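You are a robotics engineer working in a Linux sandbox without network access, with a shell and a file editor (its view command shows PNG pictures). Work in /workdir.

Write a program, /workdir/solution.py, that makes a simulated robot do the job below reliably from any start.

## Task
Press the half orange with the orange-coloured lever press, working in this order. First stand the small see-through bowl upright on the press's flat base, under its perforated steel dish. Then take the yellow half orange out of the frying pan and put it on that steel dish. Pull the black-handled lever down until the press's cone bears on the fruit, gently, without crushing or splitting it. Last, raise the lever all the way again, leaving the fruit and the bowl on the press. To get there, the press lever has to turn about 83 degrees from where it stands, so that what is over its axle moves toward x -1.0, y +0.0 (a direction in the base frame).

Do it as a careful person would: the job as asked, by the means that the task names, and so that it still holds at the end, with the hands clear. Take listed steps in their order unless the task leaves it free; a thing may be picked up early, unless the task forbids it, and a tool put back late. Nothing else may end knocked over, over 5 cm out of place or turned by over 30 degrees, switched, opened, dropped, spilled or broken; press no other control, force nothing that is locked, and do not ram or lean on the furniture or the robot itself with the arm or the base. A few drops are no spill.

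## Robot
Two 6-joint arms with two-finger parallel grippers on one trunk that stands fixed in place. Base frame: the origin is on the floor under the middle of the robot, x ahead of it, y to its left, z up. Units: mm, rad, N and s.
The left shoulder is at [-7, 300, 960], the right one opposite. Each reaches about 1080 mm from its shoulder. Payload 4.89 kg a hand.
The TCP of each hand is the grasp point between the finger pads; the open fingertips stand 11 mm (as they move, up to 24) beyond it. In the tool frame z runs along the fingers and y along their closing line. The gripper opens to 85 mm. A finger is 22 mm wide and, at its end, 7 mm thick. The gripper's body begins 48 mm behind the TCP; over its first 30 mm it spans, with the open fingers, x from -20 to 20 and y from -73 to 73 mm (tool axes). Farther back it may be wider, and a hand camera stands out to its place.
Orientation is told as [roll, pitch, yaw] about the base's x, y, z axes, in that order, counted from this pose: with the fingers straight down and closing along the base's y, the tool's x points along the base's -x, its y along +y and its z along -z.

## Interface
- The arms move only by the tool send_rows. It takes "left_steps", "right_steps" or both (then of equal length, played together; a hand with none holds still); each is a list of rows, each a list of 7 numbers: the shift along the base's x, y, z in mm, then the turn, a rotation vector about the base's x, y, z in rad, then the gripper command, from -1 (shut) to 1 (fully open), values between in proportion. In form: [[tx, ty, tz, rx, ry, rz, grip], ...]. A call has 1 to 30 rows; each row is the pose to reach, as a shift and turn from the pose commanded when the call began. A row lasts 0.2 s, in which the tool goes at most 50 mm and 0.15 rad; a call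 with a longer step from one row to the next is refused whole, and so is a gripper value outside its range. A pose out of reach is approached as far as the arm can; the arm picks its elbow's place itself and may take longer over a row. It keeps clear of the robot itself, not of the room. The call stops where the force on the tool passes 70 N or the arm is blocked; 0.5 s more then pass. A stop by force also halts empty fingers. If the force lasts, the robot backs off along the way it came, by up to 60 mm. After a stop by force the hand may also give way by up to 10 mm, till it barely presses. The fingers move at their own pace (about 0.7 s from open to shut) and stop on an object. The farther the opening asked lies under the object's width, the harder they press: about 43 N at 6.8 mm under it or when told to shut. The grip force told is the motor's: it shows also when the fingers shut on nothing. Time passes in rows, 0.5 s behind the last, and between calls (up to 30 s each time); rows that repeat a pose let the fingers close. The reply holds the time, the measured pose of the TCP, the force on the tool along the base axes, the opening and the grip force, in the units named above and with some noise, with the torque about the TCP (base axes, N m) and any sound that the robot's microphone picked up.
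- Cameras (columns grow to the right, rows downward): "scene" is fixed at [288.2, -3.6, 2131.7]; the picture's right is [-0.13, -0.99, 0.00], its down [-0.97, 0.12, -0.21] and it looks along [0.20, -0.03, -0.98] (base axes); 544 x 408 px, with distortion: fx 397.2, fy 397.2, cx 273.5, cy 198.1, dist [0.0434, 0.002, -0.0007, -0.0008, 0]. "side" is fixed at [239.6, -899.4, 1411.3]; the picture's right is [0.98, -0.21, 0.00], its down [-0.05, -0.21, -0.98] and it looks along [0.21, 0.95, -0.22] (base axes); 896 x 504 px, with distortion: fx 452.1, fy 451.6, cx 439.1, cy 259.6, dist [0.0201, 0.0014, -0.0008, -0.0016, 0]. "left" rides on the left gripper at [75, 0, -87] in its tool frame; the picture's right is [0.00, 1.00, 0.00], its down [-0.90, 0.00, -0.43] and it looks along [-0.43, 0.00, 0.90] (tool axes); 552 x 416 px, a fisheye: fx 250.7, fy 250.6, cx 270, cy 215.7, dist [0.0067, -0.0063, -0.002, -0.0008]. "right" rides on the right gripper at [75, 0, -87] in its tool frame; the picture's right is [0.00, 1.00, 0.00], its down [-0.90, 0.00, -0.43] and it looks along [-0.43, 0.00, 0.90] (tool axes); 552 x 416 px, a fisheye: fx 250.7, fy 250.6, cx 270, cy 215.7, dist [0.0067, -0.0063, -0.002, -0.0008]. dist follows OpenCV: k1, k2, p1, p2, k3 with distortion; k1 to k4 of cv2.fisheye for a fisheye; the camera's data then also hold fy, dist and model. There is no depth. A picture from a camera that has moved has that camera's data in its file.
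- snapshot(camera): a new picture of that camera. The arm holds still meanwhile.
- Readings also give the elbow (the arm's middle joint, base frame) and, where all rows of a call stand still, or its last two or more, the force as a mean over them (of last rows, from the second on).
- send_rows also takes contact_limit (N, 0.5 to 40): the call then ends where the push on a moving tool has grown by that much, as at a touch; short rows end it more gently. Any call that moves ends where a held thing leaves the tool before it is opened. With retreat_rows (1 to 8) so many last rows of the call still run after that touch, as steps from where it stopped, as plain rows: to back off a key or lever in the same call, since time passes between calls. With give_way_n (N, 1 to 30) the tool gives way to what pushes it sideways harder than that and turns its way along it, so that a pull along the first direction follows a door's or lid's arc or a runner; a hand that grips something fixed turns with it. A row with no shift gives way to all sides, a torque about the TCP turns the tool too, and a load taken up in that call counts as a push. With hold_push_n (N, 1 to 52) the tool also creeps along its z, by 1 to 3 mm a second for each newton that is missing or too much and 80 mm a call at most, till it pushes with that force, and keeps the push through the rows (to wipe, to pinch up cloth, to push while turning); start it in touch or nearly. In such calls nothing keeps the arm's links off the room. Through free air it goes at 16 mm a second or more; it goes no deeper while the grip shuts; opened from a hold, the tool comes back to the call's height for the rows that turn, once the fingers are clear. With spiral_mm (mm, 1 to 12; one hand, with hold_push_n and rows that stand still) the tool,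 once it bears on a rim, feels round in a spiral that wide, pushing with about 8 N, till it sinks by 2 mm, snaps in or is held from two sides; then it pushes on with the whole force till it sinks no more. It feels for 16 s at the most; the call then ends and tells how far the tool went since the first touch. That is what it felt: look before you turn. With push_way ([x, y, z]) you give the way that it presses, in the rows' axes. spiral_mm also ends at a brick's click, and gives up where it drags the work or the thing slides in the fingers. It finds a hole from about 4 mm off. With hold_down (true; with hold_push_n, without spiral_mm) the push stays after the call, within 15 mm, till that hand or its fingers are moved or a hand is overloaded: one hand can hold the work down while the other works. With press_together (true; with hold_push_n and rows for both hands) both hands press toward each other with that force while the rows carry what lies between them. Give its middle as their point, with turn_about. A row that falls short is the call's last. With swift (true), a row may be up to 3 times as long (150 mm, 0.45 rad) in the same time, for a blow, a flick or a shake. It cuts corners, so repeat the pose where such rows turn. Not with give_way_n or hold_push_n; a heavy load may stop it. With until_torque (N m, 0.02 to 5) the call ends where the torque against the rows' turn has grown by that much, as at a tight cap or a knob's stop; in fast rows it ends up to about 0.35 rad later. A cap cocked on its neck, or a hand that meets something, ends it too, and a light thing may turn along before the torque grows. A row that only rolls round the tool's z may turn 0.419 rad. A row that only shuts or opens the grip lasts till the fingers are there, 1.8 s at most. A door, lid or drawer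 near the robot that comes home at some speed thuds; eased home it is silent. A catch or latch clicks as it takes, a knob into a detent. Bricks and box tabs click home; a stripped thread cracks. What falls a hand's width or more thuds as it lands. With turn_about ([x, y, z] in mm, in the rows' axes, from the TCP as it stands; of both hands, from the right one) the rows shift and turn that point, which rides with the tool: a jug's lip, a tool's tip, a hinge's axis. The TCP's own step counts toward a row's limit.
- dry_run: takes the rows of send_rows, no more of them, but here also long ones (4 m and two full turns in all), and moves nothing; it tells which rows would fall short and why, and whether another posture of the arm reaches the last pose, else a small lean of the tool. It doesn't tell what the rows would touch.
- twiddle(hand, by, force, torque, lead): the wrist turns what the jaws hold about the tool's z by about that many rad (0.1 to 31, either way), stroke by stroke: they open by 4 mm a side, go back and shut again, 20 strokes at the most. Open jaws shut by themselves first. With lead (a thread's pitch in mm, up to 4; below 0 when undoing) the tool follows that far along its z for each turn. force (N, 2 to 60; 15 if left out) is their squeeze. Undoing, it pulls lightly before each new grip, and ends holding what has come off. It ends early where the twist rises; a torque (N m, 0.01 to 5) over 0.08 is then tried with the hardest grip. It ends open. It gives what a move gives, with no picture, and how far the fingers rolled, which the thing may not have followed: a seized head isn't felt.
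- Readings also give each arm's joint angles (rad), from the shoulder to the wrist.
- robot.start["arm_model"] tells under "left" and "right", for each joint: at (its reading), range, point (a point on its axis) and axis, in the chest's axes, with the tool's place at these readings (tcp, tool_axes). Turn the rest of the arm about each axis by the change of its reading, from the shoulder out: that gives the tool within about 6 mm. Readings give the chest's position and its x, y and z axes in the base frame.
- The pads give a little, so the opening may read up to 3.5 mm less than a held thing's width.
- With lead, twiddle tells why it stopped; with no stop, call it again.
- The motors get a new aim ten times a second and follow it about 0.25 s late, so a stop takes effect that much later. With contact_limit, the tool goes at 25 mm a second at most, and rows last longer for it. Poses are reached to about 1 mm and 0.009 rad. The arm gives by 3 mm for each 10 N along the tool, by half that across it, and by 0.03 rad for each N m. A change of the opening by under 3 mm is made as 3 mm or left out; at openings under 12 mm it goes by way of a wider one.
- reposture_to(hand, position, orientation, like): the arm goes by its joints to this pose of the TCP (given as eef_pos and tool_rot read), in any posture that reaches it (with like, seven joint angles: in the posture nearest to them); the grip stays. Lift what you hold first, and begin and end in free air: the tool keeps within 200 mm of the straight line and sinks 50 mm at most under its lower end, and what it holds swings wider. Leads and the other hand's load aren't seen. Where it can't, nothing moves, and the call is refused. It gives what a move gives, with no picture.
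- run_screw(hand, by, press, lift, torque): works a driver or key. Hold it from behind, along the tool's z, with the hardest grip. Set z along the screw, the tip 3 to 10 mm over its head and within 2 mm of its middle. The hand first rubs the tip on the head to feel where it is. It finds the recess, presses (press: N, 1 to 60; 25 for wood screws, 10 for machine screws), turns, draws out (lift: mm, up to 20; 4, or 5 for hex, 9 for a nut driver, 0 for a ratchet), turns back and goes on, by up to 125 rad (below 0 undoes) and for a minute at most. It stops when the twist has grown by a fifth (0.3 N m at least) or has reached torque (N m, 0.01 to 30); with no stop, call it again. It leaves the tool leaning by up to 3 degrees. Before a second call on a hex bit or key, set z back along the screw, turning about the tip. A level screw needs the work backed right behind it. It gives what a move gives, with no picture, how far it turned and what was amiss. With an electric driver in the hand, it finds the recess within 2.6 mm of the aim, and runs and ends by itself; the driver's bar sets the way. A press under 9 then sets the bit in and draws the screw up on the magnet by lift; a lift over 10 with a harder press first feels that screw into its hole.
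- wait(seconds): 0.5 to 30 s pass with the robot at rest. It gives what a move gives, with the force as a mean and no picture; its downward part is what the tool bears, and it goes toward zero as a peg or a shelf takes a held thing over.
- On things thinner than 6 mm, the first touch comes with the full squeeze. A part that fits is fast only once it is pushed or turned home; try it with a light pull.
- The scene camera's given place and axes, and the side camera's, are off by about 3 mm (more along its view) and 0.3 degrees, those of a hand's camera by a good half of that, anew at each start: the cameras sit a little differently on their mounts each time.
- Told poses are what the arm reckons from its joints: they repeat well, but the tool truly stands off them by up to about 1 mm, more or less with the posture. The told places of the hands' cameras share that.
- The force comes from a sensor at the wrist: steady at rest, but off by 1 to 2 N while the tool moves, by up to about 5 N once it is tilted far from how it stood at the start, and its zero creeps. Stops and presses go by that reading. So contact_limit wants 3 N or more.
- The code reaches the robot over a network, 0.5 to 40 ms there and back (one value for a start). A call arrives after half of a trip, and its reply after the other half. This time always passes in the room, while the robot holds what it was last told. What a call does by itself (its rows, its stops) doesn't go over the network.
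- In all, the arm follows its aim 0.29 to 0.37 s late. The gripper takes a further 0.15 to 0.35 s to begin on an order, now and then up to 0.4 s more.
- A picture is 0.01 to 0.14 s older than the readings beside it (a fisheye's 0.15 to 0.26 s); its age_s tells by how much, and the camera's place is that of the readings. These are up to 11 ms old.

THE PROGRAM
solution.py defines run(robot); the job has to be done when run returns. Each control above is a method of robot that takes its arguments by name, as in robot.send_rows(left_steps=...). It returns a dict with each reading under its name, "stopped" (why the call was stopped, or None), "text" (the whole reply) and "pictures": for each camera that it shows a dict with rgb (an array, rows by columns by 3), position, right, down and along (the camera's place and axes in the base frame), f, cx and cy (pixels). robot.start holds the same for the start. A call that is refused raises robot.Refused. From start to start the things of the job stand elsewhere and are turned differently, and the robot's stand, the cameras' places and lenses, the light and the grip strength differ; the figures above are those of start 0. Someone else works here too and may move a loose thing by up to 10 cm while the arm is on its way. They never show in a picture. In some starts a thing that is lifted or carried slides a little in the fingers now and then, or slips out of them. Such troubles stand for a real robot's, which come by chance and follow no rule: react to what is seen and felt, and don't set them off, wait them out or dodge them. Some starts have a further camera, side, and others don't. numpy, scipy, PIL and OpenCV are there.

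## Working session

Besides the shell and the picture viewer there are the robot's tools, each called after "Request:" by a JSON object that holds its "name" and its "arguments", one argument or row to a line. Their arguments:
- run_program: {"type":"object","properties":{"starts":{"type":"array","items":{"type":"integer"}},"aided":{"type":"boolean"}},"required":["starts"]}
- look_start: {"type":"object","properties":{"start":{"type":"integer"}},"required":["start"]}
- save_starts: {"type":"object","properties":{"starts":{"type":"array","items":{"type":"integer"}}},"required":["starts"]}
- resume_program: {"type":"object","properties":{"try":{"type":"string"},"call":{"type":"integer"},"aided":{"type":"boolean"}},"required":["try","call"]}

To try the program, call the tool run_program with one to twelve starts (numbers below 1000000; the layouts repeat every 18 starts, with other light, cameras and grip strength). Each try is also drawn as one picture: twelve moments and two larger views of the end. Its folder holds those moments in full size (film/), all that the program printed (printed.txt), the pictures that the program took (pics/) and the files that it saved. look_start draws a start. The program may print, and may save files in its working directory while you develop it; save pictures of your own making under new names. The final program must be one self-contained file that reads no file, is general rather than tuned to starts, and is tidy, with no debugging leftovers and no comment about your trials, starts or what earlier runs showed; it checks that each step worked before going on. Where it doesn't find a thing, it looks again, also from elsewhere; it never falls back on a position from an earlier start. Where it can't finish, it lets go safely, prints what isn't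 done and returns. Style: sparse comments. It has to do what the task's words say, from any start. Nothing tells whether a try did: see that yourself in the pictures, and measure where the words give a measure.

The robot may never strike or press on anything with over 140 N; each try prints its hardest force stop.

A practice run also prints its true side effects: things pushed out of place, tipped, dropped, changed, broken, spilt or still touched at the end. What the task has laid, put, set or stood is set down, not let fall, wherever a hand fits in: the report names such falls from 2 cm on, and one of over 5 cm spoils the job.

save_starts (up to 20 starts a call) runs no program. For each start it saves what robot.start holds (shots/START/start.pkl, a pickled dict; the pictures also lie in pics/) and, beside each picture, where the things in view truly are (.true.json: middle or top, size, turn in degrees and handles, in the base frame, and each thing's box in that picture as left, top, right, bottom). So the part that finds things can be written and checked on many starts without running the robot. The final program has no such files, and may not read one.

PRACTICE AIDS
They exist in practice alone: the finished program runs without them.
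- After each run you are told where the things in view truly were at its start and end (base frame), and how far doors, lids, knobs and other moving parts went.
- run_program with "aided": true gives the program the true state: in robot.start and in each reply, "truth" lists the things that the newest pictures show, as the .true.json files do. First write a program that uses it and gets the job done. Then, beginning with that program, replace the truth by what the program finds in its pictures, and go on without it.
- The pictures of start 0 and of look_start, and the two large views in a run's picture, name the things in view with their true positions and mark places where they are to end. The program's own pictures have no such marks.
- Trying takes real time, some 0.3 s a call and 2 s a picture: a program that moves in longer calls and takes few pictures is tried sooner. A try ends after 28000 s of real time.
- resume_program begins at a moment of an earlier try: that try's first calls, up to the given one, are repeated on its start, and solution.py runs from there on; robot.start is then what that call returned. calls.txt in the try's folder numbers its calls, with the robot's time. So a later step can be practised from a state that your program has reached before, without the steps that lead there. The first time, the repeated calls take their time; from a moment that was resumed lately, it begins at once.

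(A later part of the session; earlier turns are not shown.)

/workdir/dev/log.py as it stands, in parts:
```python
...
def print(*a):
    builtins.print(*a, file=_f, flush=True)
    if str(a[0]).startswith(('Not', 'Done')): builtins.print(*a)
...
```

View /workdir/v/a512.jpg

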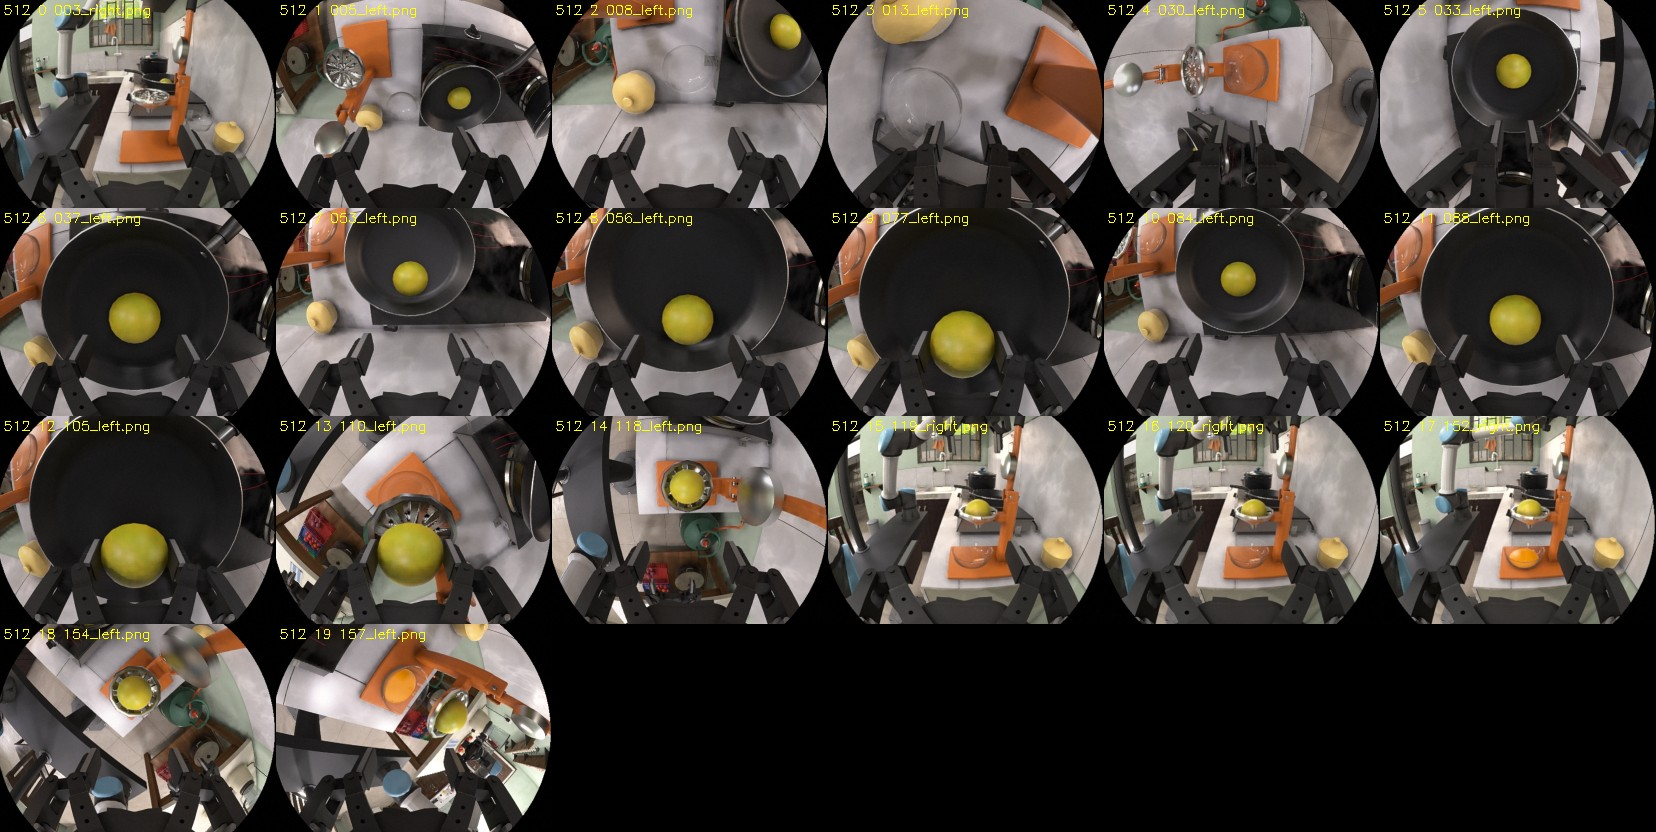

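View /workdir/v/a921.jpg

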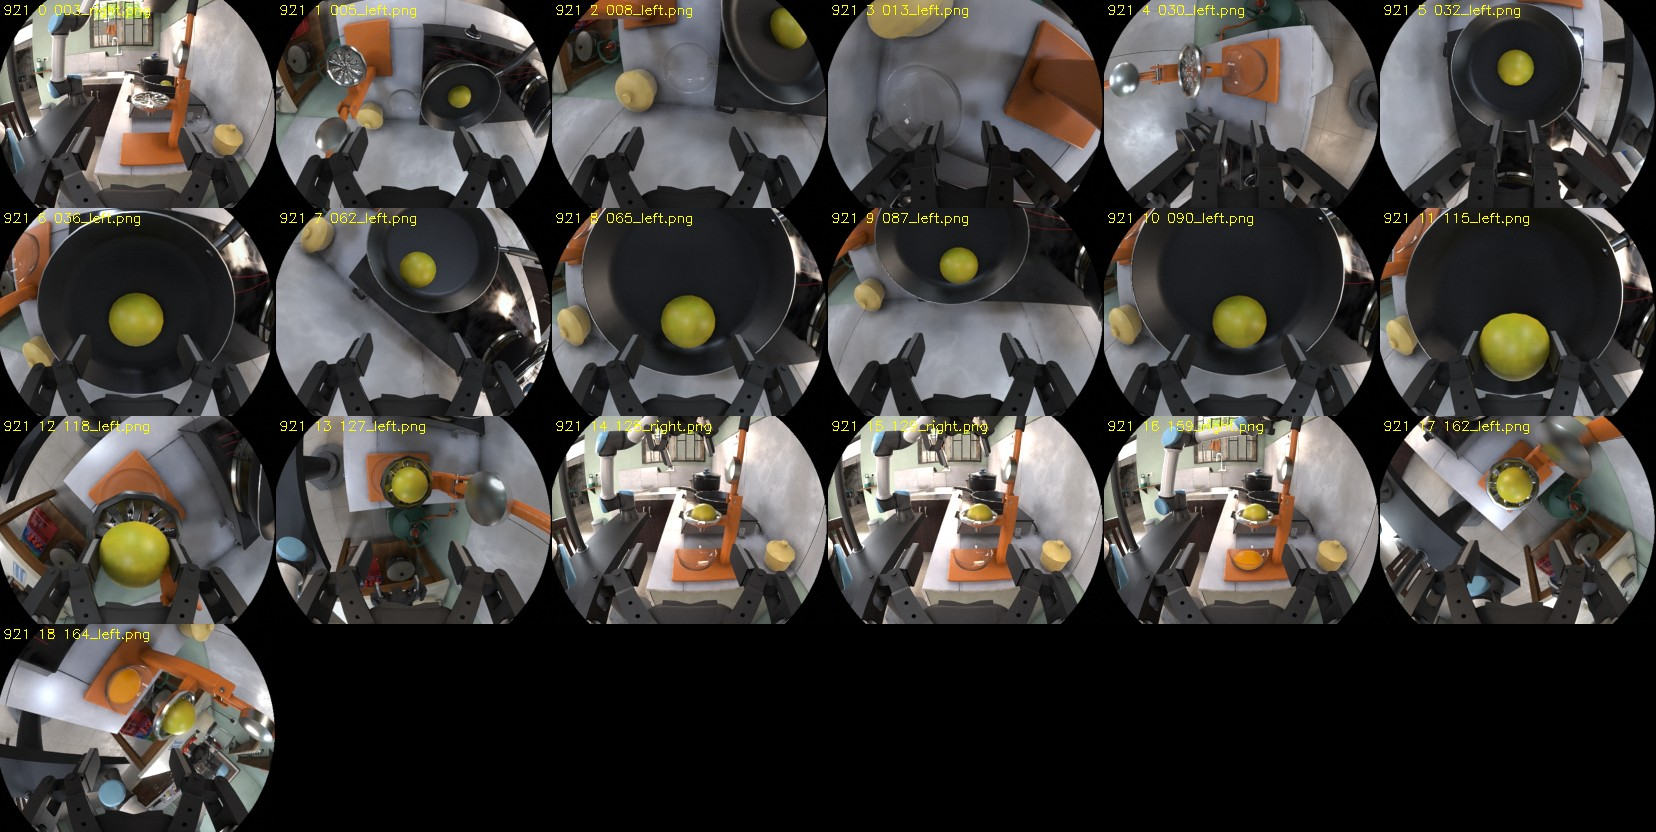

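View /workdir/v/a1123.jpg

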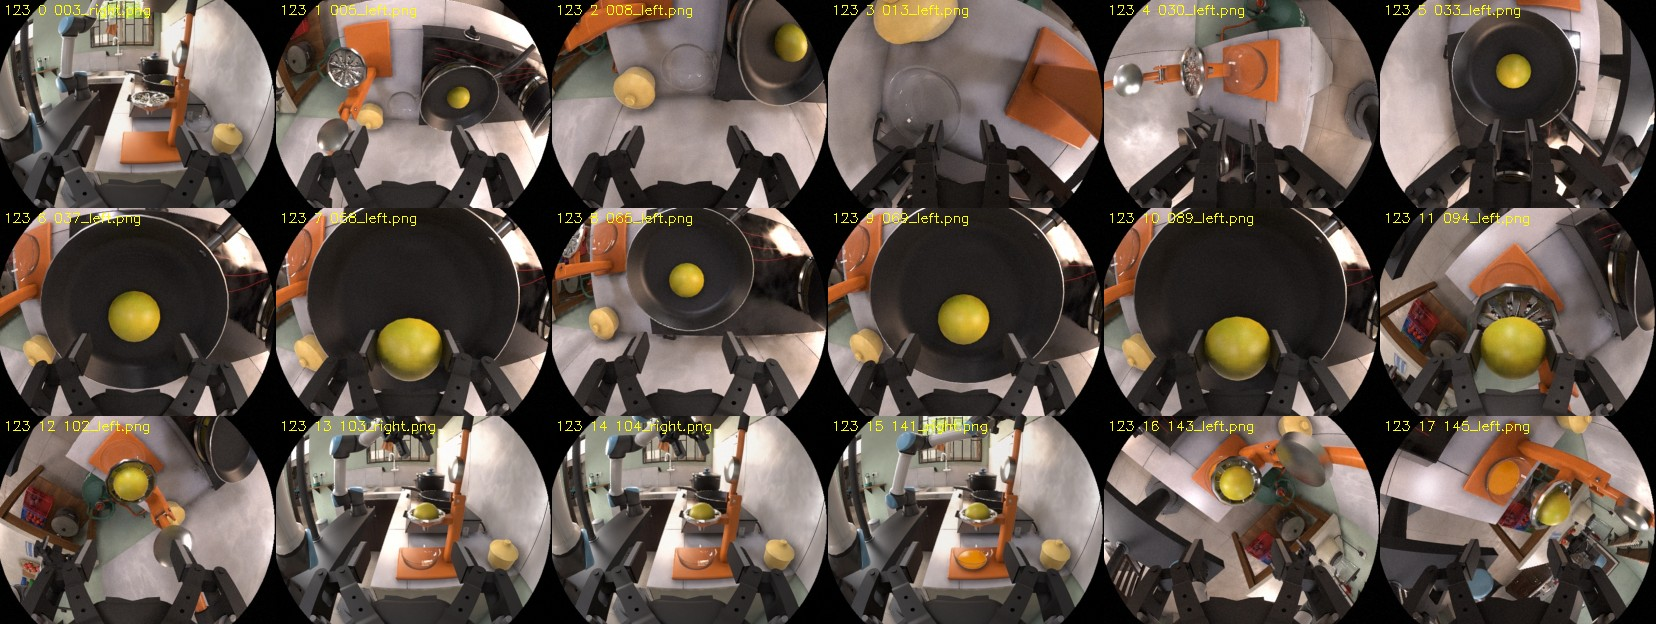

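View /workdir/v/a513.jpg

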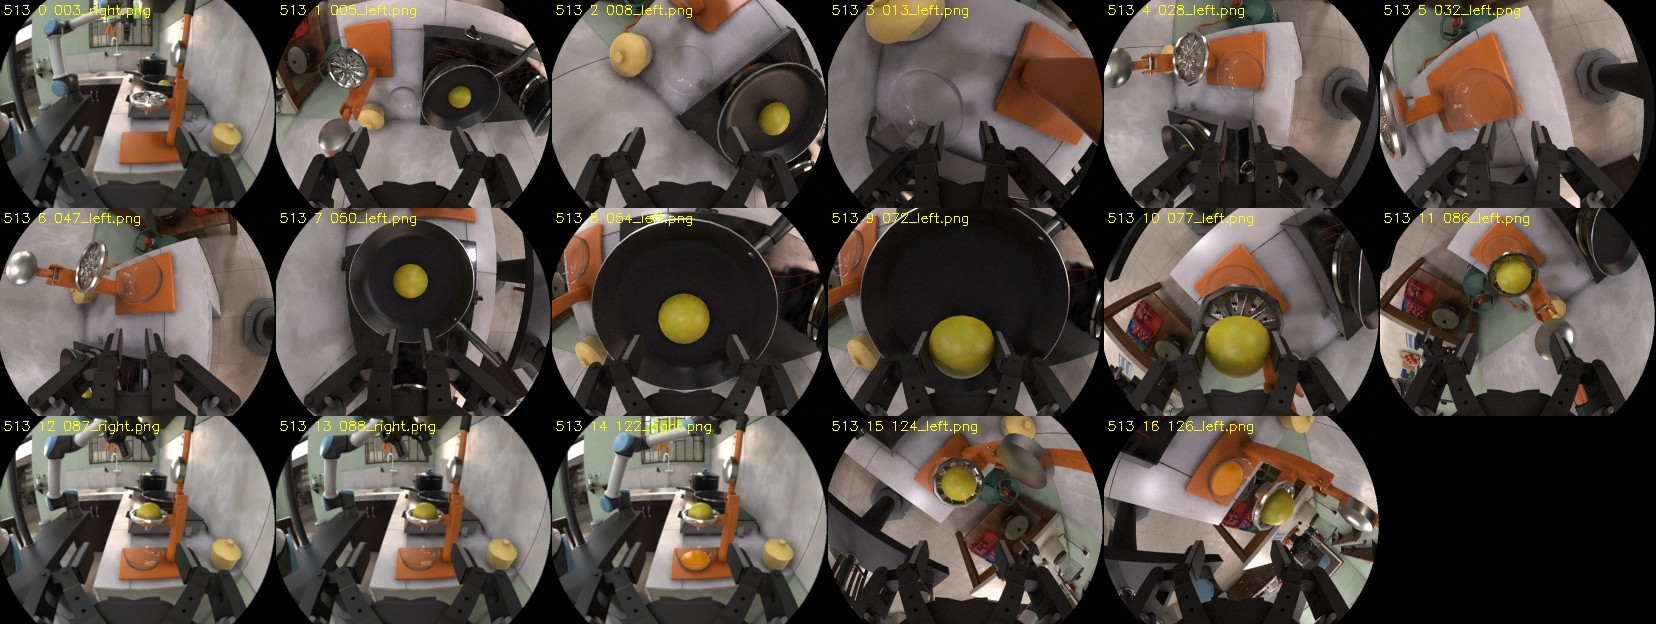

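```bash
cd /workdir && sed -n 10,36p runs/081_start513/calls.txt | tr '\n' ';'; echo; sed -n 27,70p runs/081_start921/calls.txt | tr '\n' ';'; echo; ls runs/081_start513/film; cmp solution.py runs/081_start513/solution.py && cmp solution.py sol_v6.py && echo same; grep -nE "open\(|pickle|print\(|truth|import " solution.py
```

```text
10 23.1 s snapshot;11 26.7 s send_rows;12 29.0 s send_rows;13 30.9 s send_rows;14 41.9 s send_rows;15 46.7 s send_rows;16 48.0 s send_rows;17 49.9 s send_rows;18 53.1 s send_rows;19 54.4 s send_rows;20 56.4 s send_rows;21 56.4 s snapshot;22 58.7 s send_rows;23 60.9 s send_rows;24 60.9 s snapshot;25 64.5 s send_rows;26 66.3 s send_rows;27 68.2 s send_rows;28 71.0 s send_rows;29 74.1 s send_rows;30 75.7 s send_rows;31 77.4 s send_rows;32 81.2 s send_rows;33 82.5 s send_rows;34 84.4 s send_rows;35 84.4 s snapshot;36 88.6 s send_rows;
27 69.1 s snapshot;28 71.6 s send_rows;29 73.2 s send_rows;30 78.0 s send_rows;31 79.0 s send_rows;32 80.5 s send_rows;33 82.1 s send_rows;34 83.7 s send_rows;35 89.5 s send_rows;36 92.1 s send_rows;37 93.1 s send_rows;38 94.1 s send_rows;39 95.1 s send_rows;40 96.7 s send_rows;41 99.3 s send_rows;42 100.9 s send_rows;43 102.5 s send_rows;44 104.8 s send_rows;45 107.5 s send_rows;46 107.5 s snapshot;47 109.4 s send_rows;48 111.4 s send_rows;49 111.5 s snapshot;50 114.0 s send_rows;51 115.4 s send_rows;52 120.1 s send_rows;53 121.1 s send_rows;54 122.7 s send_rows;55 124.0 s send_rows;56 125.6 s send_rows;57 131.0 s send_rows;58 133.8 s send_rows;59 134.8 s send_rows;60 136.4 s send_rows;61 139.0 s send_rows;62 140.6 s send_rows;63 142.4 s send_rows;64 144.8 s send_rows;65 146.6 s send_rows;66 146.6 s snapshot;67 148.8 s send_rows;68 150.6 s send_rows;69 150.6 s snapshot;70 153.3 s send_rows;
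00_0s.png
01_21s.png
02_42s.png
03_59s.png
04_71s.png
05_89s.png
06_105s.png
07_130s.png
08_146s.png
09_175s.png
10_198s.png
11_244s.png
same
6:import contextlib
7:import itertools
9:import cv2
10:import numpy as np
11:from scipy import ndimage, optimize
12:from scipy.spatial.transform import Rotation
1223:        print(f"Not done: {'; '.join(job.steps)} ({trouble})")
```

```bash
cd /workdir && cat > solution.py <<'E'
def run(robot):
    s = robot.start
    print({k: s.get(k) for k in ("stopped", "left_width", "left_gripper_force", "left_contact_force", "left_eef_pos")})
    print([l for l in s.get("text", "").splitlines() if "sound" in l or "stop" in l or "heard" in l])
E
sed -n 27,40p runs/081_start512/calls.txt | tr '\n' ';'
```

```text
27 71.4 s snapshot;28 74.1 s send_rows;29 75.8 s send_rows;30 81.8 s send_rows;31 82.9 s send_rows;32 84.6 s send_rows;33 86.7 s send_rows;34 88.4 s send_rows;35 93.7 s send_rows;36 95.2 s send_rows;37 97.7 s send_rows;38 100.0 s send_rows;39 100.1 s snapshot;40 102.5 s send_rows;
```

Request:
{"name": "resume_program", "arguments": {
  "try": "081_start513",
  "call": 15
}}

```text
start 513: the program ran to its end; ended at 47 s after 0 calls; force stops 0; side effects: none; picture: runs/082_start513/film.png
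truly, at the start (base frame, mm): clear bowl middle [798.0, -55.0, 883.0], turned 83.0 degrees; press foot top [585.0, -160.0, 874.0], turned -90.0 degrees; orange half middle [700.0, 115.0, 1005.0], turned 0.0 degrees; press dish top [590.0, -160.0, 1032.0], turned -90.0 degrees; press lever middle [677.0, -160.0, 1221.0], turned to 95.0 degrees (shut 0.0, open 95.0); frying pan middle [642.0, 162.0, 1016.0], turned 141.0 degrees; right stove knob middle [525.0, 155.0, 911.0], turned to 0.0 degrees (shut 0.0, open 160.0); glass pot lid middle [705.0, 542.0, 1123.0], turned 0.0 degrees; black pot middle [705.0, 542.0, 1044.0], turned 55.0 degrees; ginger root middle [713.0, -289.0, 1574.0], turned 60.0 degrees; left stove knob middle [525.0, 590.0, 911.0], turned to 0.0 degrees (shut 0.0, open 160.0)
truly, at the end (base frame, mm): clear bowl middle [557.0, -120.0, 897.0], turned 47.0 degrees; press foot top [585.0, -160.0, 874.0], turned -90.0 degrees; orange half middle [700.0, 115.0, 1005.0], turned 0.0 degrees; press dish top [590.0, -160.0, 1032.0], turned -90.0 degrees; press lever middle [677.0, -160.0, 1221.0], turned to 95.0 degrees (shut 0.0, open 95.0); citrus press middle [605.0, -160.0, 976.0], turned -90.0 degrees; right stove knob middle [525.0, 155.0, 911.0], turned to 0.0 degrees (shut 0.0, open 160.0); frying pan middle [642.0, 162.0, 1016.0], turned 141.0 degrees; salt bowl lid middle [872.0, -195.0, 939.0], turned 0.0 degrees; salt bowl middle [872.0, -195.0, 891.0], turned 0.0 degrees
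truly, parts that move: press lever turns from 0 (shut) to 95 (open) degrees: 95 at the start, 95 to 95 on the way, 95 at the end; right stove knob turns from 0 (shut) to 160 (open) degrees: 0 at the start, 0 to 0 on the way, 0 at the end; left stove knob turns from 0 (shut) to 160 (open) degrees: 0 at the start, 0 to 0 on the way, 0 at the end
{'stopped': 'stopped in row 12 (left hand): the held thing left the tool; the commanded pose is now the measured one', 'left_width': 0.0, 'left_gripper_force': 30.3, 'left_contact_force': [-1.0, 0.5, -1.2], 'left_eef_pos': [497.0, -118.8, 945.3]}
['stopped in row 12 (left hand): the held thing left the tool; the commanded pose is now the measured one']
```

Request:
{"name": "resume_program", "arguments": {
  "try": "080_start511",
  "call": 40
}}

```text
start 511: the program ran to its end; ended at 100 s after 0 calls; force stops 0; side effects: orange half is still touched; picture: runs/083_start511/film.png
truly, at the start (base frame, mm): clear bowl middle [771.0, -104.0, 883.0], turned 98.0 degrees; press foot top [535.0, -210.0, 874.0], turned -90.0 degrees; orange half middle [650.0, 65.0, 1005.0], turned 0.0 degrees; press dish top [540.0, -210.0, 1032.0], turned -90.0 degrees; press lever middle [627.0, -210.0, 1221.0], turned to 95.0 degrees (shut 0.0, open 95.0); ginger root middle [663.0, -339.0, 1574.0], turned 60.0 degrees; steel plate middle [700.0, -350.0, 1570.0], turned 0.0 degrees; yellow-rimmed sieve middle [700.0, -384.0, 1610.0], turned -90.0 degrees
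truly, at the end (base frame, mm): clear bowl middle [528.0, -211.0, 897.0], turned 42.0 degrees; press foot top [535.0, -210.0, 874.0], turned -90.0 degrees; orange half middle [693.0, 61.0, 1005.0], turned 0.0 degrees; press dish top [540.0, -210.0, 1032.0], turned -90.0 degrees; press lever middle [627.0, -210.0, 1221.0], turned to 95.0 degrees (shut 0.0, open 95.0); frying pan middle [594.0, 110.0, 1016.0], turned 141.0 degrees; right stove knob middle [475.0, 105.0, 911.0], turned to 0.0 degrees (shut 0.0, open 160.0); citrus press middle [555.0, -210.0, 976.0], turned -90.0 degrees; salt bowl lid middle [822.0, -245.0, 939.0], turned 0.0 degrees; salt bowl middle [822.0, -245.0, 891.0], turned 0.0 degrees; black pot middle [655.0, 492.0, 1044.0], turned 55.0 degrees; glass pot lid middle [655.0, 492.0, 1123.0], turned 0.0 degrees
truly, parts that move: press lever turns from 0 (shut) to 95 (open) degrees: 95 at the start, 95 to 95 on the way, 95 at the end; right stove knob turns from 0 (shut) to 160 (open) degrees: 0 at the start, 0 to 0 on the way, 0 at the end
{'stopped': 'stopped in row 20 (left hand): the held thing left the tool; the commanded pose is now the measured one', 'left_width': 61.9, 'left_gripper_force': 0.5, 'left_contact_force': [-0.1, -1.8, 0.0], 'left_eef_pos': [692.9, 61.7, 1021.0]}
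['stopped in row 20 (left hand): the held thing left the tool; the commanded pose is now the measured one']
```

Request:
{"name": "resume_program", "arguments": {
  "try": "081_start921",
  "call": 42
}}

```text
start 921: the program ran to its end; ended at 101 s after 0 calls; force stops 0; side effects: none; picture: runs/084_start921/film.png
truly, at the start (base frame, mm): clear bowl middle [763.0, -4.0, 883.0], turned 2.0 degrees; press foot top [535.0, -110.0, 874.0], turned -90.0 degrees; orange half middle [650.0, 165.0, 1005.0], turned 0.0 degrees; press dish top [540.0, -110.0, 1032.0], turned -90.0 degrees; press lever middle [627.0, -110.0, 1221.0], turned to 95.0 degrees (shut 0.0, open 95.0); ginger root middle [663.0, -239.0, 1574.0], turned 60.0 degrees; steel plate middle [700.0, -250.0, 1570.0], turned 0.0 degrees; yellow-rimmed sieve middle [700.0, -284.0, 1610.0], turned -90.0 degrees
truly, at the end (base frame, mm): clear bowl middle [528.0, -108.0, 897.0], turned -37.0 degrees; press foot top [535.0, -110.0, 874.0], turned -90.0 degrees; orange half middle [704.0, 171.0, 1005.0], turned 4.0 degrees; press dish top [540.0, -110.0, 1032.0], turned -90.0 degrees; press lever middle [627.0, -110.0, 1221.0], turned to 95.0 degrees (shut 0.0, open 95.0); frying pan middle [594.0, 210.0, 1016.0], turned 141.0 degrees; right stove knob middle [475.0, 205.0, 911.0], turned to 0.0 degrees (shut 0.0, open 160.0); citrus press middle [555.0, -110.0, 976.0], turned -90.0 degrees; salt bowl lid middle [822.0, -145.0, 939.0], turned 0.0 degrees; salt bowl middle [822.0, -145.0, 891.0], turned 0.0 degrees; black pot middle [655.0, 592.0, 1044.0], turned 55.0 degrees; glass pot lid middle [655.0, 592.0, 1123.0], turned 0.0 degrees
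truly, parts that move: press lever turns from 0 (shut) to 95 (open) degrees: 95 at the start, 95 to 95 on the way, 95 at the end; right stove knob turns from 0 (shut) to 160 (open) degrees: 0 at the start, 0 to 0 on the way, 0 at the end
{'stopped': None, 'left_width': 61.9, 'left_gripper_force': 0.1, 'left_contact_force': [1.6, 0.5, -0.1], 'left_eef_pos': [721.8, 171.6, 1012.3]}
[]
```

Request:
{"name": "resume_program", "arguments": {
  "try": "081_start512",
  "call": 35
}}

```text
start 512: the program ran to its end; ended at 94 s after 0 calls; force stops 0; side effects: none; picture: runs/085_start512/film.png
truly, at the start (base frame, mm): clear bowl middle [719.0, -5.0, 883.0], turned -7.0 degrees; press foot top [485.0, -110.0, 874.0], turned -90.0 degrees; orange half middle [600.0, 165.0, 1005.0], turned 0.0 degrees; press dish top [490.0, -110.0, 1032.0], turned -90.0 degrees; press lever middle [577.0, -110.0, 1221.0], turned to 95.0 degrees (shut 0.0, open 95.0); steel plate middle [650.0, -250.0, 1570.0], turned 0.0 degrees; yellow-rimmed sieve middle [650.0, -284.0, 1610.0], turned -90.0 degrees
truly, at the end (base frame, mm): clear bowl middle [478.0, -110.0, 897.0], turned -50.0 degrees; press foot top [485.0, -110.0, 874.0], turned -90.0 degrees; orange half middle [655.0, 163.0, 1005.0], turned 0.0 degrees; press dish top [490.0, -110.0, 1032.0], turned -90.0 degrees; press lever middle [577.0, -110.0, 1221.0], turned to 95.0 degrees (shut 0.0, open 95.0); frying pan middle [545.0, 209.0, 1016.0], turned 141.0 degrees; right stove knob middle [425.0, 205.0, 911.0], turned to 0.0 degrees (shut 0.0, open 160.0); citrus press middle [505.0, -110.0, 976.0], turned -90.0 degrees; salt bowl lid middle [772.0, -145.0, 939.0], turned 0.0 degrees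; salt bowl middle [772.0, -145.0, 891.0], turned 0.0 degrees; black pot middle [605.0, 592.0, 1044.0], turned 55.0 degrees; glass pot lid middle [605.0, 592.0, 1123.0], turned 0.0 degrees
truly, parts that move: press lever turns from 0 (shut) to 95 (open) degrees: 95 at the start, 95 to 95 on the way, 95 at the end; right stove knob turns from 0 (shut) to 160 (open) degrees: 0 at the start, 0 to 0 on the way, 0 at the end
{'stopped': 'stopped in row 24 (left hand): the held thing left the tool; the commanded pose is now the measured one', 'left_width': 60.7, 'left_gripper_force': 0.1, 'left_contact_force': [-1.9, 0.2, 0.0], 'left_eef_pos': [650.3, 163.5, 1023.0]}
['stopped in row 24 (left hand): the held thing left the tool; the commanded pose is now the measured one']
```

```bash
cd /workdir && cp sol_v6.py solution.py && cmp solution.py runs/081_start513/solution.py && echo restored
```

```text
restored
```

```bash
cd /workdir && cmp solution.py runs/081_start1123/solution.py && cmp solution.py runs/080_start500/solution.py && python -c "import solution; print('final file = tested file', callable(solution.run))"
```

```text
final file = tested file True
```

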